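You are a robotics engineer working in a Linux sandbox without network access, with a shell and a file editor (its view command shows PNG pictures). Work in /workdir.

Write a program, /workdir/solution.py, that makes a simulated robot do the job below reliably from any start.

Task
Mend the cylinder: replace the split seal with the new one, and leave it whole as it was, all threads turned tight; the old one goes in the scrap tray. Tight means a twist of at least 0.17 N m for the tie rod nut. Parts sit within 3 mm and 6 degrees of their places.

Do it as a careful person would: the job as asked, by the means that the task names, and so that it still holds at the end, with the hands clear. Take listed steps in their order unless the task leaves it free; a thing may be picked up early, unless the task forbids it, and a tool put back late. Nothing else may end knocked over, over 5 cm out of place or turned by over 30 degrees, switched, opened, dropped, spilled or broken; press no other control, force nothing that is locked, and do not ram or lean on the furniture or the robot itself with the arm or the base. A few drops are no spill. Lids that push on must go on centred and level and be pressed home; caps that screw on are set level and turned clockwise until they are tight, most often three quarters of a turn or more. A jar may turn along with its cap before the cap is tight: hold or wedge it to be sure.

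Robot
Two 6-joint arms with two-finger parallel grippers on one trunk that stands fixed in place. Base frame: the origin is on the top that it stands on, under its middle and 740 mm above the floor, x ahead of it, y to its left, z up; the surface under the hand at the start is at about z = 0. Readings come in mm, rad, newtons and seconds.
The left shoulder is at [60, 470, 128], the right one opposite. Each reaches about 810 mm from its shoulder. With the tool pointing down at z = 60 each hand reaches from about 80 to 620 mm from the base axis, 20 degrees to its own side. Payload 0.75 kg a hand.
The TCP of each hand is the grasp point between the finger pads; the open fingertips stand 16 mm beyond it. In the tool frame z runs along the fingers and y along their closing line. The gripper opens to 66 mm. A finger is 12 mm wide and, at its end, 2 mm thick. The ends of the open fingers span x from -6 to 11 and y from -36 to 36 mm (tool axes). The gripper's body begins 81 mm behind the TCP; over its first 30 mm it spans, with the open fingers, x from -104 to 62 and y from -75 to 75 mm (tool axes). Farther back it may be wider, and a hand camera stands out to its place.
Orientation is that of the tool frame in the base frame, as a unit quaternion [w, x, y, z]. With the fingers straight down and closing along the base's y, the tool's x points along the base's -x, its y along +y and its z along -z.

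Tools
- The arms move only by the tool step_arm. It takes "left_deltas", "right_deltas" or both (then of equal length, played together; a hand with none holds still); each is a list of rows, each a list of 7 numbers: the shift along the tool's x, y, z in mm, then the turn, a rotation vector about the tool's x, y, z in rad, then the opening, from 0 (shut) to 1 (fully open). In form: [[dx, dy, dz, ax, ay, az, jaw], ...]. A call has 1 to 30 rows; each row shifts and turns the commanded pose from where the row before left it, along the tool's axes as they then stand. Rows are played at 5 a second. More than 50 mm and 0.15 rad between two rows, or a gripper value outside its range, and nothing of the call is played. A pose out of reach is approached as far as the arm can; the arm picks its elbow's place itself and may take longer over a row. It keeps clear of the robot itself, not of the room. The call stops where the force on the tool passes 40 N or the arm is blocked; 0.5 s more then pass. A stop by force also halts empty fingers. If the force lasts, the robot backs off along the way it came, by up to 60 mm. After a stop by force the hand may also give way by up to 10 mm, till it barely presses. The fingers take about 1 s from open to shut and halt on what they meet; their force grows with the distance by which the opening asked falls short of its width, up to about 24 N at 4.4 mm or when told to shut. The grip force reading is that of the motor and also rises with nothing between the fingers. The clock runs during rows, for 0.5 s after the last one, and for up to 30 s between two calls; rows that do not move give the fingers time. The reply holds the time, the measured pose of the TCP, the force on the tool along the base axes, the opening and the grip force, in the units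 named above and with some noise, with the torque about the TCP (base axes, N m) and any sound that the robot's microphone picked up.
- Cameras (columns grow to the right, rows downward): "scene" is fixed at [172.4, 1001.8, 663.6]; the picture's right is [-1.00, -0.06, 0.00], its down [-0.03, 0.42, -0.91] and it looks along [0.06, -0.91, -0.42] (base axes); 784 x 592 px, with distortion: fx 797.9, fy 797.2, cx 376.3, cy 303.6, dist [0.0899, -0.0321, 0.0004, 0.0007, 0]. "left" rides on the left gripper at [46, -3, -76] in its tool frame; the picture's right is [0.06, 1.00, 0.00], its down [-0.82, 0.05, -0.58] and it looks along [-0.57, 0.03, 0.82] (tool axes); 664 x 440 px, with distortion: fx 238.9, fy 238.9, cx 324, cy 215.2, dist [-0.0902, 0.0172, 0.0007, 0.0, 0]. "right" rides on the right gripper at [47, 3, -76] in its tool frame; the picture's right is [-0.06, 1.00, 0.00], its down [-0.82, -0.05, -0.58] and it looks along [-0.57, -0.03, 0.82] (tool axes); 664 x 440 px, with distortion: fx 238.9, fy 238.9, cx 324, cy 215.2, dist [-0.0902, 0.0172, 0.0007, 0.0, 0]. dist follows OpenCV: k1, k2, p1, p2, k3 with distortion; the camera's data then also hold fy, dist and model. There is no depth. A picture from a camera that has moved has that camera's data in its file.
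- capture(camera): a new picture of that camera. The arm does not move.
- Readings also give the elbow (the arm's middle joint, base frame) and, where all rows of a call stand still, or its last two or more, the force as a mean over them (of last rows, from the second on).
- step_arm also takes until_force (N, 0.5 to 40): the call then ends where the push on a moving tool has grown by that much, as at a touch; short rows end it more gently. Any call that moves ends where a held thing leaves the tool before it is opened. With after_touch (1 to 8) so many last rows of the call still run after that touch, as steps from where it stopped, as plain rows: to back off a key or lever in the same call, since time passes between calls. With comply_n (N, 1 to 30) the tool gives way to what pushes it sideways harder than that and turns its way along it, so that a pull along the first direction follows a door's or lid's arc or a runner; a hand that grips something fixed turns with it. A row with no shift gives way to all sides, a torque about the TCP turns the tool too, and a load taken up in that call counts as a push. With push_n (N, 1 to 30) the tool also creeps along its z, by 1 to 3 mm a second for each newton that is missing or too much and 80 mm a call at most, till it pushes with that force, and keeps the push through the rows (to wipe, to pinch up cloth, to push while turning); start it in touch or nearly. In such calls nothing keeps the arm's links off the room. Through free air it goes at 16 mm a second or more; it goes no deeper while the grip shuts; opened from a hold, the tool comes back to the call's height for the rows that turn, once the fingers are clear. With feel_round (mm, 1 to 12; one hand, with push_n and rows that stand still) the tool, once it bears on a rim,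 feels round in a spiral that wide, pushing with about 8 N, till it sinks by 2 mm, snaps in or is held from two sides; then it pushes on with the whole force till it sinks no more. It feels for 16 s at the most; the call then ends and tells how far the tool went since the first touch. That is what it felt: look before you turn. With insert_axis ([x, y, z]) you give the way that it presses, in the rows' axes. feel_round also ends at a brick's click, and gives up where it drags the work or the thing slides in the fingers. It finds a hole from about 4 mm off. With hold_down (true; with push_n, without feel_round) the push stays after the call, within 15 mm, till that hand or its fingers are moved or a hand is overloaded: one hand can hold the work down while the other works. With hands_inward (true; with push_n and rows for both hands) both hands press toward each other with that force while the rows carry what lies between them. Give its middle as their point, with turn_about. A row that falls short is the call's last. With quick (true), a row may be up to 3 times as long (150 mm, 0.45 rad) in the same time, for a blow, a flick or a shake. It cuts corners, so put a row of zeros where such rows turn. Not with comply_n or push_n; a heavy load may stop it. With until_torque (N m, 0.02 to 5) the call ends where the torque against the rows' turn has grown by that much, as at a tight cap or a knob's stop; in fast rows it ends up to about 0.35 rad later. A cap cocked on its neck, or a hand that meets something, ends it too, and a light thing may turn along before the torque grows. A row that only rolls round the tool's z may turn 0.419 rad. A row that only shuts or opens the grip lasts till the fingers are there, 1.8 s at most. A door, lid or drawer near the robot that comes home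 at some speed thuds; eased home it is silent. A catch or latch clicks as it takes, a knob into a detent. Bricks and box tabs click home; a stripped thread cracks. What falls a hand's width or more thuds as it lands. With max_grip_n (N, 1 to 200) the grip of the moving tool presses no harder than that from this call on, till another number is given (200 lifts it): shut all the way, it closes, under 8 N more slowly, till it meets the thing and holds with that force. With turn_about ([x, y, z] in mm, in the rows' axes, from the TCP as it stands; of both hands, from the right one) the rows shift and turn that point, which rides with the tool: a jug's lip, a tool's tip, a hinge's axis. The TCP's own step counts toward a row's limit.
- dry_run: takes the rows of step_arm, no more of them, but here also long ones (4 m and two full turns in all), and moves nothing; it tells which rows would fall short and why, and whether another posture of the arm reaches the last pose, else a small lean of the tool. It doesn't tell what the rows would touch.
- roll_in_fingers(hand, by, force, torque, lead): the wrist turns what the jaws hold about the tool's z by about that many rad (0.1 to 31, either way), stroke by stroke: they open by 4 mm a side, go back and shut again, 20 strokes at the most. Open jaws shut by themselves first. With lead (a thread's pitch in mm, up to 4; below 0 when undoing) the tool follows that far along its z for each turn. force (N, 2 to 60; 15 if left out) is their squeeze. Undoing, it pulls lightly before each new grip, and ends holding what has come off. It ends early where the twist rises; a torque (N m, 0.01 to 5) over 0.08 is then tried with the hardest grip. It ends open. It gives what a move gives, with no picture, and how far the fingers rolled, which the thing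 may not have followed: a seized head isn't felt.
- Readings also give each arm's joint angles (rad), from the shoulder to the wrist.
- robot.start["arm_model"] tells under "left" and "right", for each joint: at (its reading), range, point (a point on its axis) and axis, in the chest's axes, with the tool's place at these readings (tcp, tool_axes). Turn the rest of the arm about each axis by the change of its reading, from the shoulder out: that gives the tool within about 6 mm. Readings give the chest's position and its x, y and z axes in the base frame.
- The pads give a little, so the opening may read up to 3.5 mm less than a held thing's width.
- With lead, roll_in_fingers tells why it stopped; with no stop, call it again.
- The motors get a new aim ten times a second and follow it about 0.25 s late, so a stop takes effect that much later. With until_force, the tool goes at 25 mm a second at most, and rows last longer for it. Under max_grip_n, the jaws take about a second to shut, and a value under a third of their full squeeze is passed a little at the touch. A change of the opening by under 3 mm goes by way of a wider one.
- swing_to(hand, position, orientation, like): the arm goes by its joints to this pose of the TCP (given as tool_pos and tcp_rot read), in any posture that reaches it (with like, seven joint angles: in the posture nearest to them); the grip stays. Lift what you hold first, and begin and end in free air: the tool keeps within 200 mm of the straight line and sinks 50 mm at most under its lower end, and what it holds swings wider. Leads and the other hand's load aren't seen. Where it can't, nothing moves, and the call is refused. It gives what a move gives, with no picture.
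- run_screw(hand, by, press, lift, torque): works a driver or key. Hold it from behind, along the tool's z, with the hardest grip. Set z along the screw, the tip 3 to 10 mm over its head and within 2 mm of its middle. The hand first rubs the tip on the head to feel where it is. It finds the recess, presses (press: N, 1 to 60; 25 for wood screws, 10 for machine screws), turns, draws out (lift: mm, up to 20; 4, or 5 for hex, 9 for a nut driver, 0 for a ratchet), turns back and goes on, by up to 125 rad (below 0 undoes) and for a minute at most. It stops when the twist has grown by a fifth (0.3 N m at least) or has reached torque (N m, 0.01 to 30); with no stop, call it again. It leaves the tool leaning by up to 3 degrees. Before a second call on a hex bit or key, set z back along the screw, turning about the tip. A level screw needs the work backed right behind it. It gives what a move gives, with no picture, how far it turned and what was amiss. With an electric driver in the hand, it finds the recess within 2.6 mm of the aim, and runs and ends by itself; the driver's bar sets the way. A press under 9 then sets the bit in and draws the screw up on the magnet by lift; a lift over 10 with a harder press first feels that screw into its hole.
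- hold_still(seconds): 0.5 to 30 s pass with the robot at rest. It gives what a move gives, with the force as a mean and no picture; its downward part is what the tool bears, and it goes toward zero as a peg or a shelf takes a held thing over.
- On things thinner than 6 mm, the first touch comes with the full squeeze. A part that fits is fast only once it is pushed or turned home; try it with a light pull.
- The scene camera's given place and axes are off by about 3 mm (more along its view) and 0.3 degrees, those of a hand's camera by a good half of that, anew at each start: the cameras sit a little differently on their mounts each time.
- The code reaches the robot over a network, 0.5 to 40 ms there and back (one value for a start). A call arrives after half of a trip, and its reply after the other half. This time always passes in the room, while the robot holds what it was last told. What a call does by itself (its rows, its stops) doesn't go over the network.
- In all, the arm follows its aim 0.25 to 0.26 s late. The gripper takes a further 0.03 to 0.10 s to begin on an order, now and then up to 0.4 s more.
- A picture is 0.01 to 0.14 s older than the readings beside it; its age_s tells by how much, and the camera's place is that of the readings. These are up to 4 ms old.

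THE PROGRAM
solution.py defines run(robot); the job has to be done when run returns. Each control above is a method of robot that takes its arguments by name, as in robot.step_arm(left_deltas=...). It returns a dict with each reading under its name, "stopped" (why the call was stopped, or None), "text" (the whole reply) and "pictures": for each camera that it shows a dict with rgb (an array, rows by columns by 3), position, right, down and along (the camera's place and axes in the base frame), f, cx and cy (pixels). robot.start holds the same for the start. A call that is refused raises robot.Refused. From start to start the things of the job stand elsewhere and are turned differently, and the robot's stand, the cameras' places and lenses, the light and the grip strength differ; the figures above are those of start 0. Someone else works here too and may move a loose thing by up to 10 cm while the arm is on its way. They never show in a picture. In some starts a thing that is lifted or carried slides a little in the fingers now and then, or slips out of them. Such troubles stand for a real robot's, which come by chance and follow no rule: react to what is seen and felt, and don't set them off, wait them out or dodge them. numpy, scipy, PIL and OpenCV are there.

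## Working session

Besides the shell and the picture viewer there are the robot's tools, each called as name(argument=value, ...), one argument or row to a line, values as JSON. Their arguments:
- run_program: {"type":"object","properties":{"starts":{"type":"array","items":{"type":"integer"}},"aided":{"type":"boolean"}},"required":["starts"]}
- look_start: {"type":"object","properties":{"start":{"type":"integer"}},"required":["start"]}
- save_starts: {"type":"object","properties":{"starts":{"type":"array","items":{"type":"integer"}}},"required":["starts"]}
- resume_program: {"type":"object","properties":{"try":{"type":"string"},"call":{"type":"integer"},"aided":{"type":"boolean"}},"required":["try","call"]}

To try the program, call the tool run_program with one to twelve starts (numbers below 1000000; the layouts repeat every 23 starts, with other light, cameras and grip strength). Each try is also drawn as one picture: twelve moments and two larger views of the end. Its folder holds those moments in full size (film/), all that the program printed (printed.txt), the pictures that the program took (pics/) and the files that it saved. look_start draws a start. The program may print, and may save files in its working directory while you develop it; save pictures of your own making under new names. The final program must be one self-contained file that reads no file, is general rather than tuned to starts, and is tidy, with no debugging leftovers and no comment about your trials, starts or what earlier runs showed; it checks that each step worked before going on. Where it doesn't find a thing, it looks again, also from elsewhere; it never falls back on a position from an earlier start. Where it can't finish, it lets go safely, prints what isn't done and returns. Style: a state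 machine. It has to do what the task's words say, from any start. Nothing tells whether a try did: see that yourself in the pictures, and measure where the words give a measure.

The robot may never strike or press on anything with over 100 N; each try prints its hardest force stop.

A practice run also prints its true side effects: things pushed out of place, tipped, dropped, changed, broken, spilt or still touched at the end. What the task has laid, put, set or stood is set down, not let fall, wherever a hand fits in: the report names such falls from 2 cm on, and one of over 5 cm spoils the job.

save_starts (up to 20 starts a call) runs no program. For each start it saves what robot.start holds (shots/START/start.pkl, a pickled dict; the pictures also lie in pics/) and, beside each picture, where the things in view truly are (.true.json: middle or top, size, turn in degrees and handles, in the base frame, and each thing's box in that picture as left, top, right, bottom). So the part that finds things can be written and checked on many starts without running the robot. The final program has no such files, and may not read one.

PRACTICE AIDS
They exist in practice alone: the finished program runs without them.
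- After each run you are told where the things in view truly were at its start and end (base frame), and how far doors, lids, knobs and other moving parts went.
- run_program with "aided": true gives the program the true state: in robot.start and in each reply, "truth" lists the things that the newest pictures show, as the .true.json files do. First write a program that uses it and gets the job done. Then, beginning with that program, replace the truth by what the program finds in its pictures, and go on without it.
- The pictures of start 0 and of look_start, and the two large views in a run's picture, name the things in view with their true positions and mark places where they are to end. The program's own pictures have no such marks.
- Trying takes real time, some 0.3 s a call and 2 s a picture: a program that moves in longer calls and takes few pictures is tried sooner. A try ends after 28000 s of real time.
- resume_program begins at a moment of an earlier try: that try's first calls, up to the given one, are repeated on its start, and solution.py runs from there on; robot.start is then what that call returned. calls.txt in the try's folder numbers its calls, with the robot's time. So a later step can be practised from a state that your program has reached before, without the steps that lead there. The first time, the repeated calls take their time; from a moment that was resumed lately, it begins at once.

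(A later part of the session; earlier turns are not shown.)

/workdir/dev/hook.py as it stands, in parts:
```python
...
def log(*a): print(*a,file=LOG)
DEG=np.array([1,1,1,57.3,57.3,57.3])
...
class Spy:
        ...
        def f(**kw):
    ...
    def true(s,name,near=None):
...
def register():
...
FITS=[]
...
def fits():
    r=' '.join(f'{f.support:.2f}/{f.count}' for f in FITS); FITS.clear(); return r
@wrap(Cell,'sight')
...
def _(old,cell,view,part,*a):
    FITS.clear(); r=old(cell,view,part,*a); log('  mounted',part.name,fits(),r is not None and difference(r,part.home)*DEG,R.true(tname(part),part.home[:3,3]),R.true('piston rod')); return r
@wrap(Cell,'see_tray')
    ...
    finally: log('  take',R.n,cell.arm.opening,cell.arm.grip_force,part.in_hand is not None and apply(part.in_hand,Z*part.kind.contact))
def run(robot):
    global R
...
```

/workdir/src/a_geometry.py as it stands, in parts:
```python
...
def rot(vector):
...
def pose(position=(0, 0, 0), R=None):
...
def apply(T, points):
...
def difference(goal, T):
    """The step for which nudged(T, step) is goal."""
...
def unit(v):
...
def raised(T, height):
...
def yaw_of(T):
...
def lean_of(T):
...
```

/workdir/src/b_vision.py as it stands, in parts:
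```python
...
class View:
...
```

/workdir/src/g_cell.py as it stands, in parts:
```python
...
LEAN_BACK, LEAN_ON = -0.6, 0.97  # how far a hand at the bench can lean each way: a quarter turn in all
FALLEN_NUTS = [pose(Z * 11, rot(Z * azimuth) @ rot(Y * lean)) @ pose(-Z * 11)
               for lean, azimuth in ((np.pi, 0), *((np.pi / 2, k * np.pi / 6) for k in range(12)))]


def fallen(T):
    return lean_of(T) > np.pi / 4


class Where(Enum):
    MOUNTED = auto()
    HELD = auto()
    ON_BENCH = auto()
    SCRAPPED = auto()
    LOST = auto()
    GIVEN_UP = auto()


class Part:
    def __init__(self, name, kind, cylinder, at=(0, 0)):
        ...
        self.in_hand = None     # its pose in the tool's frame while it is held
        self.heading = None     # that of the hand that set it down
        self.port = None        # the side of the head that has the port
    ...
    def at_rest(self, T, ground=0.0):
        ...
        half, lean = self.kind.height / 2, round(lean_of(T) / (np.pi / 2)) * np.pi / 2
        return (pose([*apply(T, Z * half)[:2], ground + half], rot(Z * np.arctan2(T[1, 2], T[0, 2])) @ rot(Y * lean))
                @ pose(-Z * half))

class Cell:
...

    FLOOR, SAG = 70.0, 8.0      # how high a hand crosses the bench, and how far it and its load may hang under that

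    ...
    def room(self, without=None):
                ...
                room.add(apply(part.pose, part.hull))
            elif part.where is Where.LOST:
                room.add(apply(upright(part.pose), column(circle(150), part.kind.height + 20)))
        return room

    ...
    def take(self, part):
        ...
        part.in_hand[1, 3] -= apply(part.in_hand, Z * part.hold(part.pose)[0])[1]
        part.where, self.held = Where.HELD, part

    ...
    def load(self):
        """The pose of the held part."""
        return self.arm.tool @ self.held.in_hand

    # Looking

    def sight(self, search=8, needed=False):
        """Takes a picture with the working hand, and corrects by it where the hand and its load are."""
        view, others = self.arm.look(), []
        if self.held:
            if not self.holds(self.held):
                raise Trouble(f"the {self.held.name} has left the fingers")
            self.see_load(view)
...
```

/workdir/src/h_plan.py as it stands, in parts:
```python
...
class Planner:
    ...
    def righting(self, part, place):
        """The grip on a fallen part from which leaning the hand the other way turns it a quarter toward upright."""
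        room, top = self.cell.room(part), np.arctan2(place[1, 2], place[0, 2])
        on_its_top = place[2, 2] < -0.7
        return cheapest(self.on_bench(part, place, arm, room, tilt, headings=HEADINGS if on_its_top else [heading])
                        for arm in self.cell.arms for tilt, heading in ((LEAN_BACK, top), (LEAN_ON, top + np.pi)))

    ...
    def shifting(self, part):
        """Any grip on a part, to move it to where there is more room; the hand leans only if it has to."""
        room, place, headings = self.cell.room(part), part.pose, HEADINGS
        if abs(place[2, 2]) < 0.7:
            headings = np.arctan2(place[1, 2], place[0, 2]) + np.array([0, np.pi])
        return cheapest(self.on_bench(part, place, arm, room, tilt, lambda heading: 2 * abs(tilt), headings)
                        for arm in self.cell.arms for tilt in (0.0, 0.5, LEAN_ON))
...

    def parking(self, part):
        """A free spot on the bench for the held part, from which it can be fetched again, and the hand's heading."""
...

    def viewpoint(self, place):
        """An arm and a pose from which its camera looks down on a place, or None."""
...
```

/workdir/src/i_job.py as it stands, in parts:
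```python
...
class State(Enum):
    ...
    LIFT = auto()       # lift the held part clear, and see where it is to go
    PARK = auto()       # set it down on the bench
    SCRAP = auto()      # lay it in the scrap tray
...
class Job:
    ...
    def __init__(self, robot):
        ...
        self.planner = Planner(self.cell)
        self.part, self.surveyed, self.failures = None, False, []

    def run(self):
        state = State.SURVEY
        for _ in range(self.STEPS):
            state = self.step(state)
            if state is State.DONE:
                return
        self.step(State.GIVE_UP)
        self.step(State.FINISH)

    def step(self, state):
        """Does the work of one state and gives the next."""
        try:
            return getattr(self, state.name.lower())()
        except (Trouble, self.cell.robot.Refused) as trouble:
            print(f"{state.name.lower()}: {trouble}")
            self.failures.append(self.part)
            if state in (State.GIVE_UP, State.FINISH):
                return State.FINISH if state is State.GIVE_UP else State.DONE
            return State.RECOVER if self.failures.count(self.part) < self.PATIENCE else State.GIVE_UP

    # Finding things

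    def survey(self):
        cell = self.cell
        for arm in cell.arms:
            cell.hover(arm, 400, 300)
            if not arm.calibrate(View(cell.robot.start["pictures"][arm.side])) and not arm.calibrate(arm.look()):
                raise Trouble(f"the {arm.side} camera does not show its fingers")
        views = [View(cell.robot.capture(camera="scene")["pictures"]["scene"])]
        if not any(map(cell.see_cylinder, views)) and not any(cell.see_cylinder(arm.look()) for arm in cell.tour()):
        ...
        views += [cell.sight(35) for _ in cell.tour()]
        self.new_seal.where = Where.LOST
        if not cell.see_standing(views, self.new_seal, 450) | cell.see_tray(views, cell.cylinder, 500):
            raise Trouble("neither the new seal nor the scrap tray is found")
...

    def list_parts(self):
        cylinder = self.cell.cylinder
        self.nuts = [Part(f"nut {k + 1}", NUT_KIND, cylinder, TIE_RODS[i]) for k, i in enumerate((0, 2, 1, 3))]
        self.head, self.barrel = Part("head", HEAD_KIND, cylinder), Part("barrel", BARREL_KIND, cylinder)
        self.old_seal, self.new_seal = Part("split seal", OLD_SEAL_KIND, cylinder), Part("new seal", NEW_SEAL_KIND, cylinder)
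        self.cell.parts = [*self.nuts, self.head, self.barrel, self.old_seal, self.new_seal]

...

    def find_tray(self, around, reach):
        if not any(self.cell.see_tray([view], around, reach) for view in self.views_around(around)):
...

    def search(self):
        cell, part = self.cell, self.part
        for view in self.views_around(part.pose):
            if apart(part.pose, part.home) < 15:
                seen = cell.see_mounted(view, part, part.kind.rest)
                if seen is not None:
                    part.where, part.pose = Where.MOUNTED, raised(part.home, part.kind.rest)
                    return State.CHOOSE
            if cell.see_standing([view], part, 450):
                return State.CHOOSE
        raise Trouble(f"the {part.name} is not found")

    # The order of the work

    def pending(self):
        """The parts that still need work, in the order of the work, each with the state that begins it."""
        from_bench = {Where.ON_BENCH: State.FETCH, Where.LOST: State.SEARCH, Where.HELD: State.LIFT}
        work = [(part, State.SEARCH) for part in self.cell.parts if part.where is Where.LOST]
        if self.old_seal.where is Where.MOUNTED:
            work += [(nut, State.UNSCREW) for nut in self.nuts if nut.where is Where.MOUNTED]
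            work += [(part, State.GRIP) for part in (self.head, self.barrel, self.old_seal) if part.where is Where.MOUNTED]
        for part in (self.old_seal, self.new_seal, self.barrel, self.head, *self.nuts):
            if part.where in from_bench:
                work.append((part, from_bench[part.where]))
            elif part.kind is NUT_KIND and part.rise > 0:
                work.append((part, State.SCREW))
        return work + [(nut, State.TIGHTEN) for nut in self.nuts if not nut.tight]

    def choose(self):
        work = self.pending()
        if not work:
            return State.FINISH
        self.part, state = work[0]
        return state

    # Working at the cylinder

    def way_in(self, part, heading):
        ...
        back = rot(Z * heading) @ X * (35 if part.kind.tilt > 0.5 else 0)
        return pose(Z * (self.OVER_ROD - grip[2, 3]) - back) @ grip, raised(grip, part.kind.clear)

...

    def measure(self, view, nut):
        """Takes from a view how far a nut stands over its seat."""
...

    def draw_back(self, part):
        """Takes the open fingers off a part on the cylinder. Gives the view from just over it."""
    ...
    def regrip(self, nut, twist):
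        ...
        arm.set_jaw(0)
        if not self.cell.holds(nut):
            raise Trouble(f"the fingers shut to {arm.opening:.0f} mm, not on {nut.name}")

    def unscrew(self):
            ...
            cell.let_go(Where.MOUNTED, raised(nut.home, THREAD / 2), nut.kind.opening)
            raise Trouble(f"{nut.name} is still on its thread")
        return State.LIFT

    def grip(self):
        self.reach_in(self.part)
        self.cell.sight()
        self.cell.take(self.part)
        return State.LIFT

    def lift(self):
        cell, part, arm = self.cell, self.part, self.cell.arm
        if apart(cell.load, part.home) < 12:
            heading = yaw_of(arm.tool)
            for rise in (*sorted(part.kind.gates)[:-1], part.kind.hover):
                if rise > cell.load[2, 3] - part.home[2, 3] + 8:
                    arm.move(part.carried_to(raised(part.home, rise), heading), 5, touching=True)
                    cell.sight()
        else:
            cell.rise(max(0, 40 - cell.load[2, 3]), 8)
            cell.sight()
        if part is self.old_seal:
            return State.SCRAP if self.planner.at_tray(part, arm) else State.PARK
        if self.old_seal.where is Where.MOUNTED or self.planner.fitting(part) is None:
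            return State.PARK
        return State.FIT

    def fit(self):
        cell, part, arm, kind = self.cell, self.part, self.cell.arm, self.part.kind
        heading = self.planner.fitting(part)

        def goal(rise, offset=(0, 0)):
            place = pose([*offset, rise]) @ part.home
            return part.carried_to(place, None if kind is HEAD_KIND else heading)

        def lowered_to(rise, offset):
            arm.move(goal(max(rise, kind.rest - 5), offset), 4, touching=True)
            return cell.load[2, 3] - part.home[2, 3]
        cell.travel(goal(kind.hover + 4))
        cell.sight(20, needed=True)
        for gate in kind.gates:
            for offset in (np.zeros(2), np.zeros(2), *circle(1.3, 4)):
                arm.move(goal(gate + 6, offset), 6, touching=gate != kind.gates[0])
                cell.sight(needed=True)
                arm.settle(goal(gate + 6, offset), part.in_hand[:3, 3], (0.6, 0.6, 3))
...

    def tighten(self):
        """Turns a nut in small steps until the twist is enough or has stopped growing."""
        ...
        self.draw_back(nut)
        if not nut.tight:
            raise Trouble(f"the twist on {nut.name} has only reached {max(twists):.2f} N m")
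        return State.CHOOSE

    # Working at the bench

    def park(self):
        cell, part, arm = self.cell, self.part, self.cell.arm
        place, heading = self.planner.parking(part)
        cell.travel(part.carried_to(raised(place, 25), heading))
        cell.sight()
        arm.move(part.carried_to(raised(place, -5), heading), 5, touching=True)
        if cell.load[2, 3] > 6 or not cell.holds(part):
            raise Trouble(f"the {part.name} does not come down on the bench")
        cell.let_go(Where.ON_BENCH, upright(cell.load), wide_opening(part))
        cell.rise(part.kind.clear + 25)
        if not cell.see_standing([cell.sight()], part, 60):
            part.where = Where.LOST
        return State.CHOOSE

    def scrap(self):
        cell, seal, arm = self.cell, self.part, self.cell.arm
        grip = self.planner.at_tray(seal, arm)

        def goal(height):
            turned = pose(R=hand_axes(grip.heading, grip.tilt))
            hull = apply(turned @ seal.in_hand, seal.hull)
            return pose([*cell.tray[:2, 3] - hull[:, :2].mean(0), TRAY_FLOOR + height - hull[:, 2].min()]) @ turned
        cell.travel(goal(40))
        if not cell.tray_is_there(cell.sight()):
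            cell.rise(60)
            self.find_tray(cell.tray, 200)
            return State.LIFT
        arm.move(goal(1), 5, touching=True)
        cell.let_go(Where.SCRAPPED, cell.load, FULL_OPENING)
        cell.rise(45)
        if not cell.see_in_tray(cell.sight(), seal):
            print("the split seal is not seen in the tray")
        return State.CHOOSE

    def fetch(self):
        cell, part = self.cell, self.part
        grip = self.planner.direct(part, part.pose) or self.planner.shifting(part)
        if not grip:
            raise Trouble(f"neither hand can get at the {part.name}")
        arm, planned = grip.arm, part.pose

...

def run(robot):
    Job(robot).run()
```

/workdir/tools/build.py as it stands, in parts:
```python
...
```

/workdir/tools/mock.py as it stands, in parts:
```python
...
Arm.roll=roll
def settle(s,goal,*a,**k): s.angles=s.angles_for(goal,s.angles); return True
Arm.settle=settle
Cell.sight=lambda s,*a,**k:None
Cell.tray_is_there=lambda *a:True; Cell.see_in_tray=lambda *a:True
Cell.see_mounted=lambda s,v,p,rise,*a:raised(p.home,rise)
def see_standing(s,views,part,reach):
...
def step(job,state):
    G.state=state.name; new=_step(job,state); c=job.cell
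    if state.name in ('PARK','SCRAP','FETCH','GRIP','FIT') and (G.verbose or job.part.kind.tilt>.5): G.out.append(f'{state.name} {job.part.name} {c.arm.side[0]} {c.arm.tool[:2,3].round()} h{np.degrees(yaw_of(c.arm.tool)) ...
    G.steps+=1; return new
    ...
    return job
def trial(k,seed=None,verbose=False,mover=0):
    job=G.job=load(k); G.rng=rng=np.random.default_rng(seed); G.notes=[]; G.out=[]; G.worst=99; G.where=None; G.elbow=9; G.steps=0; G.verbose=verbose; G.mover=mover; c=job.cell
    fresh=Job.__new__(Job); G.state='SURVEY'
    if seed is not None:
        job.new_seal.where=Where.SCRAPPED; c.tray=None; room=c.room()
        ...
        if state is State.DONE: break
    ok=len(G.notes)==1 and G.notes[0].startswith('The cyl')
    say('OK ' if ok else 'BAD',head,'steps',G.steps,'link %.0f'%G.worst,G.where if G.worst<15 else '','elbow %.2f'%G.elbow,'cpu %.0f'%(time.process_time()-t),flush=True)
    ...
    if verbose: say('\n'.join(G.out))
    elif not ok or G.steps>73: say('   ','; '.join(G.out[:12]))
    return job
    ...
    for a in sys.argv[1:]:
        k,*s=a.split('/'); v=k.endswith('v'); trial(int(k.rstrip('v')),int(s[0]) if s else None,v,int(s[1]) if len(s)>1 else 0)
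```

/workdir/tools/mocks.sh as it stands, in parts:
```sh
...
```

```bash
cd /workdir; cat > tools/edit.py <<'E'
def sub(path,old,new):
    s=open(path).read(); assert s.count(old)==1,(path,old[:70],s.count(old)); open(path,'w').write(s.replace(old,new))
def between(path,a,b,new):
    s=open(path).read(); assert s.count(a)==1,(path,a,s.count(a)); i=s.index(a); j=s.index(b,i) if b else len(s); open(path,'w').write(s[:i]+new+s[j:])
g='/workdir/src/g_cell.py'; h='/workdir/src/h_plan.py'; j='/workdir/src/i_job.py'; d='/workdir/src/d_arm.py'
E
python3 - <<'E'
import sys; sys.path.insert(0,'tools')
from edit import *
sub(g,'    GIVEN_UP = auto()\n','')
sub(g,'''            elif part.where is Where.LOST:
                room.add(apply(upright(part.pose), column(circle(150), part.kind.height + 20)))
''','')
sub(g,'FLOOR, SAG = 70.0','FLOOR, SAG = 90.0')
sub(g,'''def fallen(T):
    return lean_of(T) > np.pi / 4
''','''def fallen(T):
    return T[2, 2] < 0.7


def lying(T):
    return abs(T[2, 2]) < 0.7


def azimuth(T):
    """The way that the top of a lying part points."""
    return float(np.arctan2(T[1, 2], T[0, 2]))
''')
sub(g,'''rot(Z * azimuth) @ rot(Y * lean)) @ pose(-Z * 11)
               for lean, azimuth in''','''rot(Z * turn) @ rot(Y * lean)) @ pose(-Z * 11)
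               for lean, turn in''')
sub(g,'''        return (pose([*apply(T, Z * half)[:2], ground + half], rot(Z * np.arctan2(T[1, 2], T[0, 2])) @ rot(Y * lean))
                @ pose(-Z * half))''','''        return pose([*apply(T, Z * half)[:2], ground + half], rot(Z * azimuth(T)) @ rot(Y * lean)) @ pose(-Z * half)''')
sub(g,'''        self.heading = None     # that''','''        self.taken_at = None    # the tool's pose when it was gripped
        self.heading = None     # that''')
sub(g,'''        part.where, self.held = Where.HELD, part''','''        part.where, part.taken_at, self.held = Where.HELD, arm.tool, part''')
sub(g,'''        return self.arm.tool @ self.held.in_hand
''','''        return self.arm.tool @ self.held.in_hand

    @property
    def load_rise(self):
        return self.load[2, 3] - self.held.home[2, 3]

    @property
    def load_is_over_seat(self):
        return apart(self.load, self.held.home) < 12
''')
sub(h,'''        room, top = self.cell.room(part), np.arctan2(place[1, 2], place[0, 2])
        on_its_top = place[2, 2] < -0.7
        return cheapest(self.on_bench(part, place, arm, room, tilt, headings=HEADINGS if on_its_top else [heading])
''','''        room, top = self.cell.room(part), azimuth(place)
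        return cheapest(self.on_bench(part, place, arm, room, tilt, headings=[heading] if lying(place) else HEADINGS)
''')
sub(h,'''        room, place, headings = self.cell.room(part), part.pose, HEADINGS
        if abs(place[2, 2]) < 0.7:
            headings = np.arctan2(place[1, 2], place[0, 2]) + np.array([0, np.pi])
''','''        room, place = self.cell.room(part), part.pose
        headings = azimuth(place) + np.array([0, np.pi]) if lying(place) else HEADINGS
''')
between(h,'    def parking(self','    def viewpoint','''    def free_spots(self, part, room):
        """Spots on the bench with room for a part, the handiest for the working arm first."""
        radius = np.linalg.norm(part.kind.corners, axis=1).max()
        spots = np.mgrid[60:560:15, -560:561:15, 0:1].reshape(3, -1).T.astype(float)
        space = room.clearance(spots[:, None]) - radius
        low = self.reserved[self.reserved[:, 2] < part.kind.height + 25]
        if len(low):
            space = np.minimum(space, np.linalg.norm(spots[:, None, :2] - low[::3, :2], axis=2).min(1) - radius)
        reach = np.linalg.norm(spots[:, :2] - self.cell.arm.chain.points[0][:2], axis=1)
        merit = (np.minimum(space, 50) - 0.06 * np.linalg.norm(spots - self.cell.cylinder[:3, 3], axis=1)
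                 - 0.3 * np.maximum(0, abs(reach - 360) - 90))
        merit[space < 12] = -np.inf
        chosen = []
        while len(chosen) < 40 and merit.max() > -np.inf:
            chosen.append(spots[merit.argmax()])
            merit[np.linalg.norm(spots - chosen[-1], axis=1) < 25] = -np.inf
        return chosen

    def parking(self, part):
        """A spot for the held part, if possible one from which it is easily fetched again, and the hand's heading."""
        arm, room = self.cell.arm, self.cell.room()
        spots = self.free_spots(part, room)
        for to_set, to_fetch in ((1.5, 4), (3, 8), (8, None)):
            for spot in spots:
                for heading in arm.bearing(pose(spot)) + np.array([0, 0.5, -0.5, 1, -1, 1.5, -1.5]):
                    tool = part.lowered_on(spot, heading)
                    if crowding(room, tool, wide_opening(part)) + strain(arm, tool, raised(tool, 60)) > to_set:
                        continue
                    place = part.at_rest(tool @ part.in_hand)
                    grip = to_fetch and self.fetching(part, place)
                    if (not to_fetch or grip and grip.cost < to_fetch) and self.cell.route(raised(tool, 25)):
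                        return spot, heading
                    if not lying(place):
                        break
        raise Trouble(f"there is no room to set the {part.name} down")

''')

sub(j,'''    PARK = auto() ''','''    PUT_BACK = auto()   # lower it again, because the piston rod has come with it
    PARK = auto() ''')
between(j,'        self.part, self.surveyed, self.failures = None','    # Finding things','''        self.part, self.surveyed, self.failures = None, False, []
        self.distrust_grip = False

    def run(self):
        state = State.SURVEY
        for _ in range(self.STEPS):
            state = self.step(state)
            if state is State.DONE:
                return
        self.step(State.GIVE_UP)
        self.step(State.FINISH)

    def step(self, state):
        """Does the work of one state and gives the next."""
        try:
            return getattr(self, state.name.lower())()
        except (Trouble, self.cell.robot.Refused) as trouble:
            onward = self.setback(trouble, State.RECOVER)
            return {State.GIVE_UP: State.FINISH, State.FINISH: State.DONE}.get(state, onward)

    def setback(self, what, state):
        """Notes a failure. Gives the state with which to go on, unless the part has failed too often."""
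        print(f"Setback: {what}.")
        self.failures.append(self.part)
        return State.GIVE_UP if self.is_hopeless(self.part) else state

    def is_hopeless(self, part):
        return self.failures.count(part) >= self.PATIENCE

''')
between(j,'        views = [View(cell.robot.capture(camera="scene")','    def list_parts','''        views = [View(reply["pictures"]["scene"]) for reply in (cell.robot.start, cell.robot.capture(camera="scene"))]
        views = [view for view in views if cell.see_cylinder(view)][-1:]
        if not views and not any([cell.see_cylinder(arm.look()) for arm in cell.tour()]):
            raise Trouble("the cylinder is not found")
        self.list_parts()
        views += [cell.sight(35) for _ in cell.tour()]
        if not self.see_supplies(views):
            cell.map_bench(views)
            if not any(self.see_supplies([view]) for view in self.views_around(cell.cylinder)):
                raise Trouble(f"the {'scrap tray' if cell.tray is None else 'new seal'} is not found")
        cell.map_bench(views)
        self.planner.reserve(self.old_seal, self.new_seal)
        self.surveyed = True
        return State.CHOOSE

    def see_supplies(self, views):
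        """Looks for the new seal and the scrap tray, as far as they are not known. Tells whether both now are."""
        cell = self.cell
        seal = self.new_seal.where is Where.ON_BENCH or cell.see_standing(views, self.new_seal, 450)
        tray = cell.tray is not None or cell.see_tray(views, cell.cylinder, 500)
        return seal and tray

''')
sub(j,'''        self.cell.parts = [*self.nuts''','''        self.new_seal.where = Where.LOST
        self.cell.parts = [*self.nuts''')
between(j,'    def find_tray(self','    # Working at the cylinder','''    def search(self):
        cell, part = self.cell, self.part
        for view in self.views_around(part.pose):
            if apart(part.pose, part.home) < 60 and cell.see_mounted(view, part, (0, part.kind.rest, *part.kind.gates)):
                return State.CHOOSE
            if part is self.old_seal and cell.see_in_tray(view, part):
                part.where = Where.SCRAPPED
                return State.CHOOSE
            if cell.see_standing([view], part, 450):
                return State.CHOOSE
        raise Trouble(f"the {part.name} is not found")

    # The order of the work

    def pending(self):
        """The parts that still need work, in the order of the work, each with the state that begins it."""
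        work = [(part, State.SEARCH) for part in self.cell.parts if part.where is Where.LOST]
        if self.old_seal.where is Where.MOUNTED:
            work += [(part, State.UNSCREW if part.kind is NUT_KIND else State.GRIP)
                     for part in (*self.nuts, self.head, self.barrel, self.old_seal) if part.where is Where.MOUNTED]
        for part in (self.old_seal, self.new_seal, self.barrel, self.head, *self.nuts):
            if part.where in (Where.ON_BENCH, Where.HELD):
                work.append((part, State.FETCH if part.where is Where.ON_BENCH else State.LIFT))
            elif part.where is Where.MOUNTED and part.rise > 0:
                work.append((part, State.SCREW if part.kind is NUT_KIND else State.GRIP))
        return work + [(nut, State.TIGHTEN) for nut in self.nuts if not nut.tight]

    def choose(self):
        for part, state in self.pending():
            if not self.is_hopeless(part):
                self.part = part
                return state
        return State.FINISH

''')
sub(j,'raised(grip, part.kind.clear)','raised(grip, part.clear)')
sub(j,'''            if part.kind is NUT_KIND and part.rise > 0:
                self.measure(view, part)
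''','''            if part.rise > 0:
                self.measure(view, part)
''')
between(j,'    def measure(self','    def draw_back','''    def measure(self, view, part):
        """Takes from a view how far a part stands over its seat."""
        rises = (0, THREAD / 2, THREAD) if part.kind is NUT_KIND else (part.rise,)
        if not self.cell.see_mounted(view, part, rises):
            part.where = Where.LOST
            raise Trouble(f"the {part.name} is not seen on the cylinder")

''')
sub(j,'''        if not self.cell.holds(nut):
            raise Trouble(f"the fingers shut to {arm.opening:.0f} mm, not on {nut.name}")''','''        if not self.cell.holds(nut):
            nut.where = Where.LOST
            raise Trouble(f"the fingers shut to {arm.opening:.0f} mm, not on the {nut.name}")''')
sub(j,'raise Trouble(f"{nut.name} is still on its thread")','raise Trouble(f"the {nut.name} is still on its thread")')
between(j,'    def grip(self):','    def tighten(self):','''    def grip(self):
        cell, part = self.cell, self.part
        self.reach_in(part)
        cell.sight()
        cell.arm.settle(part.grip(part.pose, yaw_of(cell.arm.tool)), part.kind.pad, (0.8, 0.8, 1.5))
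        cell.take(part)
        return State.LIFT

    def lift(self):
        cell, part, arm = self.cell, self.part, self.cell.arm
        if cell.load_is_over_seat:
            heading = yaw_of(arm.tool)
            for rise in (*sorted(part.kind.gates)[:-1], part.kind.hover):
                if rise > cell.load_rise + 8:
                    arm.move(part.carried_to(raised(part.home, rise), heading), 5, touching=True)
                    view = cell.sight()
                    if part is self.old_seal and rise == part.kind.gates[1] and cell.rod_follows(view):
                        return self.setback("the piston rod has come up with the seal", State.PUT_BACK)
        else:
            cell.rise(max(0, 40 - cell.load[2, 3]), 8)
            cell.sight()
        if self.distrust_grip:
            return State.PARK
        if part is self.old_seal:
            return State.SCRAP if self.planner.at_tray(part, arm) else State.PARK
        if self.old_seal.where is Where.MOUNTED or self.planner.fitting(part) is None:
            return State.PARK
        return State.FIT

    def put_back(self):
        cell, part, arm = self.cell, self.part, self.cell.arm
        arm.move(raised(part.taken_at, 20), 5, touching=True)
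        cell.sight()
        arm.settle(raised(part.taken_at, 20), part.kind.pad, (0.5, 0.5, 3))
        arm.move(raised(part.taken_at, -5), 3, touching=True)
        if arm.tool[2, 3] > part.taken_at[2, 3] + 5:
            return self.setback("the piston rod does not go back to its seat", State.PUT_BACK)
        cell.let_go(Where.MOUNTED, part.home, part.kind.opening)
        self.draw_back(part)
        return State.CHOOSE

    def fit(self):
        cell, part, arm, kind = self.cell, self.part, self.cell.arm, self.part.kind
        heading = self.planner.fitting(part)

        def goal(rise):
            return part.carried_to(raised(part.home, rise), None if kind is HEAD_KIND else heading)

        def passes(gate, press):
            """Lines the part up over a narrow place and lowers it through; after the last one, to its seat."""
            arm.move(goal(gate + 6), 6, touching=gate != kind.gates[0])
            cell.sight(needed=True)
            arm.settle(goal(gate + 6), part.in_hand[:3, 3], (0.6, 0.6, 3))
            if gate != kind.gates[-1]:
                arm.move(goal(gate - 12), 4, touching=True)
                return cell.load_rise < gate - 4
            arm.move(goal(kind.rest - press), 3, touching=True)
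            cell.sight()
            return cell.load_rise < kind.rest + 3
        cell.travel(goal(kind.hover + 4))
        cell.sight(20, needed=True)
        if self.planner.fitting(part) is None:
            return self.setback(f"the {part.name} has swung in the fingers", State.PARK)
        for gate in kind.gates:
            if not any(passes(gate, press) for press in (4.5, 7, 9)):
                raise Trouble(f"the {part.name} sticks {cell.load_rise:.0f} mm over its seat")
        cell.let_go(Where.MOUNTED, raised(part.home, kind.rest), kind.opening)
        if kind is not NUT_KIND:
            self.measure(self.draw_back(part), part)
            if part.rise > 0:
                return self.setback(f"the {part.name} stands {part.rise:.0f} mm over its seat", State.CHOOSE)
        return State.CHOOSE

    def screw(self):
        cell, nut = self.cell, self.part
        self.reach_in(nut)
        arm, before = cell.arm, nut.rise
        for _ in range(9):
            self.regrip(nut, -self.SWING)
            turned = arm.roll(2 * self.SWING, until_torque=0.17)
            seated = bool(arm.stopped)
            nut.pose = raised(nut.home, max(0.1, nut.rise - turned * PITCH / (2 * np.pi)))
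            arm.set_jaw(nut.kind.opening)
            if seated:
                break
        self.measure(self.draw_back(nut), nut)
        if nut.rise > 0:
            return self.setback(f"the {nut.name} has stopped {nut.rise:.0f} mm over its seat",
                                State.SCREW if nut.rise < before - 1.5 else State.UNSCREW)
        return State.CHOOSE

''')
sub(j,'''        if not nut.tight:
            raise Trouble(f"the twist on {nut.name} has only reached {max(twists):.2f} N m")
''','''        if not nut.tight:
            return self.setback(f"the twist on the {nut.name} has only reached {max(twists):.2f} N m",
                                State.TIGHTEN if max(twists) > 0.16 else State.SCREW)
''')
between(j,'    def park(self):','def run(robot)','''    def park(self):
        cell, part, arm = self.cell, self.part, self.cell.arm
        spot, heading = self.planner.parking(part)
        cell.travel(part.lowered_on(spot + Z * 25, heading))
        cell.sight()
        arm.move(part.lowered_on(spot - Z * 5, heading), 5, touching=True)
        hull = apply(cell.load, part.hull)
        if hull[:, 2].min() > 7:
            cell.fixtures.add(hull)
            raise Trouble(f"the {part.name} does not come down on the bench")
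        cell.let_go(Where.ON_BENCH, part.at_rest(cell.load), wide_opening(part))
        self.distrust_grip = False
        cell.rise(part.clear + 25)
        if not cell.see_standing([cell.sight()], part, 60):
            part.where = Where.LOST
        return State.CHOOSE

    def scrap(self):
        cell, seal, arm = self.cell, self.part, self.cell.arm
        grip = self.planner.at_tray(seal, arm)

        def goal(height):
            return seal.lowered_on(cell.tray[:3, 3] + Z * (TRAY_FLOOR + height), grip.heading, grip.tilt)
        cell.travel(goal(40))
        if not cell.tray_is_there(cell.sight()):
            if not any(cell.see_tray([view], cell.tray, 200) for view in self.views_around(cell.tray)):
                raise Trouble("the scrap tray is not found")
            return self.setback("the scrap tray has been moved", State.LIFT)
        arm.move(goal(1), 5, touching=True)
        cell.let_go(Where.SCRAPPED, cell.load, FULL_OPENING)
        cell.rise(45)
        if not cell.see_in_tray(cell.sight(), seal):
            seal.where = Where.LOST
        return State.CHOOSE

    def fetch(self):
        cell, part = self.cell, self.part
        grip = self.planner.fetching(part, part.pose) or self.planner.shifting(part)
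        if not grip:
            part.where = Where.LOST
            raise Trouble(f"neither hand can get at the {part.name}")
        arm, planned, pad = grip.arm, part.pose, part.hold(part.pose)[1]

        def goal(height):
            turned = wrapped(azimuth(part.pose) - azimuth(planned)) if lying(planned) else 0
            return raised(part.grip(part.pose, grip.heading + turned, grip.tilt), height)
        cell.use(arm)
        arm.set_jaw(wide_opening(part))
        for approach, height in ((cell.travel, part.clear + 35), (lambda tool: arm.move(tool, 8), part.clear)):
            approach(goal(height))
            if not cell.see_standing([cell.sight()], part, 130):
                part.where = Where.LOST
            if part.where is Where.LOST or apart(part.pose, planned) > 12 or part.pose[:3, 2] @ planned[:3, 2] < 0.95:
                return self.setback(f"the {part.name} is not as it was last seen", State.CHOOSE)
        arm.settle(goal(part.clear), pad, (0.9, 0.9, 6))
        self.descend(goal(0), part)
        arm.settle(goal(0), pad, (0.7, 0.7, 2))
        cell.take(part)
        return State.LIFT

    # Ending

    def recover(self):
        cell, part, arm = self.cell, self.part, self.cell.arm
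        if not self.surveyed:
            return State.SURVEY
        arm.relax()
        self.distrust_grip = bool(cell.held) and cell.holds(part)
        if self.distrust_grip:
            return State.LIFT
        if cell.held:
            cell.let_go(Where.LOST, cell.load, part.kind.opening)
        arm.set_jaw(max(arm.jaw, part.kind.opening))
        height = self.OVER_ROD if apart(arm.tool, cell.cylinder) < 50 else 70
        arm.move(raised(arm.tool, max(0, height - arm.tool[2, 3])), 8, touching=True)
        return State.CHOOSE

    def give_up(self):
        """Frees the hand. The rest of the job goes on only if it is the split seal that could not be scrapped."""
        cell, part = self.cell, self.part
        if cell.held and cell.holds(part) and not (cell.load_is_over_seat and cell.load_rise < part.kind.gates[0]):
            self.park()
        elif cell.held:
            cell.let_go(Where.LOST, cell.load, part.kind.opening)
        elif part:
            cell.arm.set_jaw(max(cell.arm.jaw, part.kind.opening))
        if part and part is self.old_seal and apart(part.pose, part.home) > 60:
            return State.CHOOSE
        return State.FINISH

    def finish(self):
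        if not self.surveyed:
            print("Not done: the cylinder has not been touched.")
            return State.DONE
        work = dict(reversed(self.pending()))
        if work:
            print("Not done: " + ", ".join(f"{part.name} ({state.name.lower()})" for part, state in work.items()))
        else:
            print("The cylinder has its new seal and is whole and tight; the split seal is in the scrap tray.")
        for arm in self.cell.arms:
            self.cell.withdraw(arm)
        return State.DONE


''')
sub(j,'''        self.nuts = [Part(f"nut {k + 1}", NUT_KIND, cylinder, TIE_RODS[i]) for k, i in enumerate((0, 2, 1, 3))]
''','''        self.nuts = [Part(f"{rank} nut", NUT_KIND, cylinder, TIE_RODS[corner])
                     for rank, corner in (("first", 0), ("second", 2), ("third", 1), ("fourth", 3))]
''')
E
cat /tmp/heldfit2.txt; ps aux | grep heldfit | head -5
```

```text
0.08
nut | bad 3/49 z0.5 s0.67 m0.9 | bad 3/49 z0.6 s0.67 m0.9 | bad 7/49 z0.6 s0.68 m1.0 | bad 4/49 z0.5 s0.66 m0.9 | bad 10/49 z0.6 s0.67 m0.9 t 0.86
hea | bad 0/23 z0.5 s0.83 m0.0 | bad 0/23 z0.5 s0.83 m0.0 | bad 0/23 z0.5 s0.83 m1.0 | bad 0/23 z0.5 s0.83 m0.5 | bad 0/23 z0.5 s0.83 m0.3 t 0.44
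bar | bad 0/18 z0.8 s0.81 m0.1 | bad 1/18 z0.9 s0.80 m0.9 | bad 0/18 z0.8 s0.81 m1.0 | bad 0/18 z0.8 s0.81 m1.0 | bad 0/18 z0.8 s0.79 m1.0 t 0.89
new | bad 1/17 z0.3 s0.86 m0.1 | bad 2/17 z0.3 s0.85 m0.1 | bad 2/17 z0.3 s0.86 m0.9 | bad 3/17 z0.3 s0.85 m0.7 | bad 1/17 z0.4 s0.86 m0.4 t 0.39
spl | bad 1/9 z0.7 s0.67 m0.7 | bad 2/9 z0.7 s0.66 m0.7 | bad 1/9 z0.6 s0.62 m1.0 | bad 2/9 z0.6 s0.62 m0.9 | bad 1/9 z0.6 s0.62 m1.0 t 0.77
0.04
agent     5669  0.0  0.0   4320  2628 ?        S    00:55   0:00 grep heldfit
```

```bash
cd /workdir; python3 - <<'E'
import sys; sys.path.insert(0,'tools')
from edit import *
m='/workdir/tools/mock.py'
sub(m,"Cell.see_mounted=lambda s,v,p,rise,*a:raised(p.home,rise)","""def see_mounted(s,v,p,rises):
    p.pose=raised(p.home,p.rise*(p.rise>2.5)); return True
Cell.see_mounted=see_mounted; Cell.rod_follows=lambda *a:False; Job.distrust_grip=False""")
sub(m,"    return True\nCell.see_standing","""    if G.state=='FETCH' and part.kind is NUT_KIND and G.fall and part.name not in G.fell:
        G.fell.add(part.name); room=s.room(part)
        for _ in range(200):
            T=pose([*(unit(G.rng.normal(size=2))*G.rng.uniform(10,60)),0])@part.pose if G.fall==1 else pose([*(unit(G.rng.normal(size=2))*G.rng.uniform(50,140)),0])@s.cylinder
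            if room.clearance(T[None,:3,3]+Z*15)>13 and T[0,3]>40:
                part.pose=part.at_rest(pose(T[:3,3],rot(Z*G.rng.uniform(0,6.3))@rot(Y*G.rng.choice([1.57,1.57,1.57,3.1,0]))),s.ground(T)); G.out.append(f'FELL {part.name} {(part.middle[:3,3]-s.cylinder[:3,3]).round()} lean {lean_of(part.pose):.1f} az {np.degrees(azimuth(part.pose)):.0f}'); break
    return True
Cell.see_standing""")
sub(m,"def trial(k,seed=None,verbose=False,mover=0):","def trial(k,seed=None,verbose=False,mover=0,fall=0):\n    G.fall=fall; G.fell=set()")
sub(m,"int(s[1]) if len(s)>1 else 0)","int(s[1]) if len(s)>1 else 0,int(s[2]) if len(s)>2 else 0)")
sub(m,"ok=len(G.notes)==1 and G.notes[0].startswith('The cyl')","G.notes=[n for n in G.notes if 'last seen' not in n]; ok=len(G.notes)==1 and G.notes[0].startswith('The cyl')")
sub(m,"(G.verbose or job.part.kind.tilt>.5)","(G.verbose or job.part.kind.tilt>.5 and not G.fall or job.part.name in G.fell)")
sub(m,"'; '.join(G.out[:12])","'; '.join(G.out[:40])")
sub(m,"    if seed is not None:","    if seed:")
k='/workdir/dev/hook.py'
sub(k,"""r is not None and difference(r,part.home)*DEG,""","""r,'rise %.1f'%part.rise,difference(max(FF,key=lambda f:f.support).pose,part.home)*DEG,""")
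sub(k,"FITS.clear(); r=old(cell,view,part,*a); log(","FITS.clear(); r=old(cell,view,part,*a); FF=FITS[:]; log(")
sub(k,"r=' '.join(f'{f.support:.2f}/{f.count}' for f in FITS); FITS.clear(); return r","r=' '.join(f'{f.support:.2f}/{f.count}' for f in FITS) if len(FITS)<5 else ' '.join(f'{f.support*100:.0f}' for f in FITS[:-1])+f' {FITS[-1].support:.2f}/{FITS[-1].count}'; FITS.clear(); return r")
sub(k,"def run(robot):","Job.distrust_grip=False\ndef run(robot):")
E
sleep 200; cat /tmp/heldfit2.txt | tail -6
```

```text
0.04
nut | bad 1/49 z0.6 s0.67 m0.9 | bad 3/49 z0.6 s0.67 m1.0 | bad 5/49 z0.5 s0.67 m0.9 | bad 7/49 z0.6 s0.66 m1.0 | bad 20/49 z0.7 s0.67 m1.0 t 0.82
hea | bad 0/23 z0.5 s0.83 m0.0 | bad 0/23 z0.5 s0.84 m0.0 | bad 0/23 z0.5 s0.84 m1.0 | bad 0/23 z0.5 s0.83 m0.6 | bad 0/23 z0.5 s0.84 m0.3 t 0.46
bar | bad 0/18 z0.8 s0.81 m0.1 | bad 1/18 z0.9 s0.80 m0.9 | bad 0/18 z0.8 s0.81 m1.0 | bad 0/18 z0.8 s0.81 m1.0 | bad 0/18 z0.8 s0.79 m1.0 t 0.78
new | bad 1/17 z0.3 s0.86 m0.1 | bad 2/17 z0.3 s0.85 m0.1 | bad 1/17 z0.4 s0.86 m0.9 | bad 2/17 z0.3 s0.85 m0.6 | bad 1/17 z0.5 s0.86 m0.4 t 0.31
spl | bad 2/9 z0.5 s0.64 m0.7 | bad 1/9 z0.6 s0.65 m0.7 | bad 2/9 z0.7 s0.69 m1.0 | bad 3/9 z0.6 s0.67 m0.8 | bad 2/9 z0.6 s0.58 m1.0 t 0.66
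```

```bash
cd /workdir; time tools/mocks.sh 0 24 25 26 27 28 29 30 31 32 33 34
```

```text
Still running in the background as job /tmp/bash_jobs.1000/6cf981c66478 (pid 5703).
```

```bash
sleep 30; cat /tmp/bash_jobs.1000/6cf981c66478/stdout
```

```text
OK  24/None cyl [ 247. -104.] tray [ 247. -396.] seal [ 135. -218.] steps 74 link 55  elbow 0.99 cpu 100
    GRIP split seal r [241. -99.] h-45 t1.0; SCRAP split seal r [ 248. -398.] h120 t0.6; FETCH new seal r [ 139. -224.] h120 t1.0; FIT new seal r [217. -74.] h-45 t1.0
OK  0/None cyl [243.   0.] tray [ 263. -176.] seal [121. -71.] steps 74 link 80  elbow 0.63 cpu 107
    GRIP split seal r [248.  -5.] h135 t1.0; SCRAP split seal r [ 263. -178.] h105 t0.6; FETCH new seal r [117. -77.] h60 t1.0; FIT new seal r [272. -30.] h135 t1.0
OK  25/None cyl [ 235. -100.] tray [ 199. -348.] seal [175.   9.] steps 74 link 50  elbow 0.95 cpu 88
    GRIP split seal r [230. -95.] h-45 t1.0; SCRAP split seal r [ 200. -350.] h120 t0.6; FETCH new seal l [171.  16.] h-60 t1.0; FIT new seal l [205. -70.] h-45 t1.0
OK  26/None cyl [242.  -2.] tray [ 246. -294.] seal [ 75. -83.] steps 74 link 96  elbow 0.71 cpu 94
    GRIP split seal r [247.  -7.] h135 t1.0; SCRAP split seal r [ 244. -292.] h-45 t0.6; FETCH new seal r [ 80. -89.] h135 t1.0; FIT new seal r [272. -32.] h135 t1.0
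OK  27/None cyl [237.   3.] tray [ 173. -185.] seal [ 305. -156.] steps 74 link 86  elbow 0.69 cpu 90
    GRIP split seal r [243.  -2.] h135 t1.0; SCRAP split seal r [ 176. -185.] h165 t0.6; FETCH new seal r [ 309. -162.] h120 t1.0; FIT new seal r [267. -27.] h135 t1.0
OK  28/None cyl [ 249. -101.] tray [ 237. -349.] seal [363. -79.] steps 78 link 55  elbow 0.90 cpu 99
    GRIP split seal r [244. -95.] h-45 t1.0; SCRAP split seal r [ 238. -351.] h120 t0.6; FETCH new seal r [363. -76.] h90 t0.0; PARK new seal r [123.  56.] h26 t0.0; FETCH new seal l [127.  57.] h-165 t1.0; FIT new seal l [219. -71.] h-45 t1.0
OK  29/None cyl [ 238. -102.] tray [ 206. -294.] seal [  69. -136.] steps 78 link 66  elbow 0.95 cpu 98
    GRIP split seal r [232. -97.] h-45 t1.0; SCRAP split seal r [ 204. -293.] h-45 t0.6; FETCH new seal r [  71. -138.] h-45 t0.0; PARK new seal r [123.  56.] h26 t0.0; FETCH new seal l [127.  57.] h-165 t1.0; FIT new seal l [208. -72.] h-45 t1.0
OK  30/None cyl [ 244. -106.] tray [ 204. -318.] seal [135. -46.] steps 74 link 70  elbow 0.99 cpu 89
    GRIP split seal r [ 239. -101.] h-45 t1.0; SCRAP split seal r [ 205. -319.] h135 t0.6; FETCH new seal r [132. -52.] h60 t1.0; FIT new seal r [214. -76.] h-45 t1.0
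OK  31/None cyl [ 246. -102.] tray [ 250. -394.] seal [ 106. -108.] steps 74 link 60  elbow 1.01 cpu 82
    GRIP split seal r [241. -97.] h-45 t1.0; SCRAP split seal r [ 249. -392.] h-60 t0.6; FETCH new seal r [ 107. -115.] h105 t1.0; FIT new seal r [216. -72.] h-45 t1.0
OK  32/None cyl [ 248. -101.] tray [ 248. -393.] seal [  64. -149.] steps 74 link 54  elbow 1.00 cpu 94
    GRIP split seal r [243. -96.] h-45 t1.0; SCRAP split seal r [ 249. -395.] h105 t0.6; FETCH new seal r [  68. -143.] h-120 t1.0; FIT new seal r [218. -71.] h-45 t1.0
OK  33/None cyl [247.  -2.] tray [ 247. -294.] seal [ 134. -131.] steps 78 link 74  elbow 0.67 cpu 120
    GRIP split seal r [252.  -7.] h135 t1.0; SCRAP split seal r [ 245. -292.] h-45 t0.6; FETCH new seal r [ 132. -129.] h135 t0.0; PARK new seal r [  78. -138.] h30 t0.0; FETCH new seal r [  82. -142.] h165 t1.0; FIT new seal r [277. -32.] h135 t1.0
OK  34/None cyl [253.   2.] tray [ 297. -146.] seal [118. -53.] steps 74 link 95  elbow 0.71 cpu 107
    GRIP split seal r [258.  -3.] h135 t1.0; SCRAP split seal r [ 294. -146.] h0 t0.6; FETCH new seal r [120. -61.] h105 t1.0; FIT new seal r [283. -28.] h135 t1.0
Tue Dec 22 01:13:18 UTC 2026
```

```bash
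cd /workdir; cat > dev/drops.py <<'E'
SCENES=os.environ.get('X') or 'bob'
def drop(job):
    arm=job.cell.arm; arm.relax(); arm.set_jaw(arm.opening+9); arm.set_jaw(0)
def machine(job,state,until):
    for _ in range(60):
        if state in until or state in (State.DONE,State.FINISH,State.GIVE_UP): break
        state=job.step(state)
    return state
def run(robot):
    global R
    register(); R=Spy(robot); job=Job(R); cell=job.cell; S=int(os.getcwd().split('start')[-1]); rng=np.random.default_rng(S)
    machine(job,State.SURVEY,[State.PARK]); nut=job.part
    cell.fixtures.add(apply(job.new_seal.pose,job.new_seal.hull)); job.old_seal.where=Where.SCRAPPED; job.new_seal.where=Where.MOUNTED; job.new_seal.pose=job.new_seal.home
    for k,scene in enumerate(SCENES):
        log(f'#### cycle {k} {scene} call {R.n}'); job.failures=[]
        if scene=='b':
            spot,heading=job.planner.parking(nut)
            for _ in range(30):
                T=nut.lowered_on(spot+Z*rng.uniform(30,45),heading+rng.uniform(-1.2,1.2),rng.choice([-.55,.5,.7,.9]))
                if strain(cell.arm,T)<2.5 and cell.route(T): cell.travel(T); break
        if scene=='n':
            a=rng.uniform(0,6.28); cell.travel(nut.lowered_on(cell.cylinder[:3,3]+[70*np.cos(a),70*np.sin(a),165],yaw_of(cell.arm.tool)))
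        if scene=='o': cell.arm.move(pose([*rng.normal(0,2.5,2),0])@cell.arm.tool)
        drop(job); state=machine(job,State.LIFT,[State.SCREW])
        log(f'#### end {k} {scene} {state.name} call {R.n} failures {len(job.failures)}',R.true('nut',nut.home[:3,3]))
        if state is not State.SCREW: break
        if k<len(SCENES)-1: job.step(State.GRIP); job.step(State.LIFT)
    else: machine(job,State.SCREW,[State.TIGHTEN])
    log('END',R.n,R.t,time.process_time())
E
sed -i "s/^SCENES=.*/SCENES='bbob'/" dev/drops.py; python3 tools/build.py dev/hook.py dev/drops.py; python3 -c "import ast;ast.parse(open('solution.py').read())"
```

```text
(no output)
```

run_program(
  starts=[26,29],
  aided=true,
)

```text
start 26: the program ran to its end; ended at 240 s after 106 calls; force stops 0; side effects: none; picture: runs/021_start26/film.png
truly, at the start (base frame, mm): piston rod middle [243.0, 0.0, 98.0], turned -90.0 degrees; new seal middle [76.0, -81.0, 7.0], turned 63.0 degrees; cylinder barrel middle [243.0, 0.0, 74.0], turned -90.0 degrees; cylinder head middle [237.0, 0.0, 129.0], turned -90.0 degrees; tie rod nut middle [215.0, 28.0, 143.0], turned -90.0 degrees; tie rod nut middle [271.0, 28.0, 143.0], turned -90.0 degrees; tie rod nut middle [215.0, -28.0, 143.0], turned -90.0 degrees; tie rod nut middle [271.0, -28.0, 143.0], turned -90.0 degrees; scrap tray top [243.0, -290.0, 4.0], turned -90.0 degrees; scrap tray middle [243.0, -290.0, 11.0], turned -90.0 degrees; leaflet middle [537.0, 103.0, 133.0], turned -89.0 degrees; yellow-capped suction cup middle [68.0, -230.0, 22.0], turned -80.0 degrees
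truly, at the end (base frame, mm): piston rod middle [243.0, 0.0, 98.0], turned -90.0 degrees; new seal middle [76.0, -81.0, 7.0], turned 63.0 degrees; cylinder barrel middle [243.0, 0.0, 74.0], turned -90.0 degrees; cylinder head middle [237.0, 0.0, 130.0], turned -90.0 degrees; tie rod nut middle [215.0, 28.0, 143.0], turned -90.0 degrees; tie rod nut middle [299.0, 102.0, 11.0], turned 54.0 degrees; tie rod nut middle [215.0, -28.0, 143.0], turned -90.0 degrees; tie rod nut middle [271.0, -28.0, 143.0], turned -90.0 degrees; scrap tray top [243.0, -290.0, 4.0], turned -90.0 degrees; leaflet middle [537.0, 103.0, 133.0], turned -89.0 degrees; scrap tray middle [243.0, -290.0, 11.0], turned -90.0 degrees; yellow-capped suction cup middle [68.0, -230.0, 22.0], turned -80.0 degrees; bellows cup middle [348.0, 480.0, 15.0], turned -90.0 degrees
Setback: the first nut has left the fingers.
Setback: the first nut is not as it was last seen.
Setback: neither hand can get at the first nut.
Setback: the first nut is not as it was last seen.
Setback: neither hand can get at the first nut.
Setback: neither hand can get at the first nut.
Setback: neither hand can get at the first nut.
Setback: the first nut is not as it was last seen.

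start 29: the program ran to its end; ended at 422 s after 187 calls; force stops 0; side effects: none; picture: runs/021_start29/film.png
truly, at the start (base frame, mm): piston rod middle [243.0, -100.0, 98.0], turned -90.0 degrees; new seal middle [76.0, -134.0, 7.0], turned -179.0 degrees; cylinder barrel middle [243.0, -100.0, 74.0], turned -90.0 degrees; cylinder head middle [237.0, -100.0, 129.0], turned -90.0 degrees; tie rod nut middle [215.0, -72.0, 143.0], turned -90.0 degrees; tie rod nut middle [271.0, -72.0, 143.0], turned -90.0 degrees; tie rod nut middle [215.0, -128.0, 143.0], turned -90.0 degrees; tie rod nut middle [271.0, -128.0, 143.0], turned -90.0 degrees; scrap tray top [209.0, -294.0, 4.0], turned 169.0 degrees; bellows cup middle [348.0, 445.0, 15.0], turned -90.0 degrees; bellows cup middle [348.0, 510.0, 15.0], turned -90.0 degrees; bellows cup middle [348.0, 380.0, 15.0], turned -90.0 degrees; brass stem nut middle [278.0, 445.0, 7.0], turned -90.0 degrees; brass stem nut middle [278.0, 510.0, 7.0], turned -90.0 degrees; scrap tray middle [209.0, -294.0, 11.0], turned 169.0 degrees; brass stem nut middle [278.0, 380.0, 7.0], turned -90.0 degrees
truly, at the end (base frame, mm): piston rod middle [243.0, -100.0, 98.0], turned -90.0 degrees; new seal middle [76.0, -134.0, 7.0], turned -179.0 degrees; cylinder barrel middle [243.0, -100.0, 74.0], turned -90.0 degrees; cylinder head middle [237.0, -100.0, 130.0], turned -90.0 degrees; tie rod nut middle [215.0, -72.0, 143.0], turned -90.0 degrees; tie rod nut middle [340.0, -289.0, 11.0], turned 3.0 degrees; tie rod nut middle [215.0, -128.0, 143.0], turned -90.0 degrees; tie rod nut middle [271.0, -128.0, 143.0], turned -90.0 degrees; scrap tray top [209.0, -294.0, 4.0], turned 169.0 degrees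; scrap tray middle [209.0, -294.0, 11.0], turned 169.0 degrees; yellow-capped suction cup middle [68.0, -330.0, 22.0], turned -80.0 degrees; leaflet middle [526.0, -75.0, 133.0], turned -106.0 degrees; backing plate middle [206.0, 450.0, 16.0], turned -90.0 degrees; brass stem nut middle [278.0, 380.0, 7.0], turned -90.0 degrees; brass stem nut middle [278.0, 445.0, 7.0], turned -90.0 degrees; bellows cup middle [348.0, 380.0, 15.0], turned -90.0 degrees
Setback: the first nut has left the fingers.
Setback: the first nut is not as it was last seen.
Setback: the first nut is not as it was last seen.
Setback: the first nut has left the fingers.
Setback: the first nut is not as it was last seen.
Setback: the first nut is not as it was last seen.
Setback: the first nut is not as it was last seen.
Setback: the first nut is not as it was last seen.
Setback: the first nut is not as it was last seen.
Setback: the first nut is not as it was last seen.
Setback: the first nut is not as it was last seen.
```

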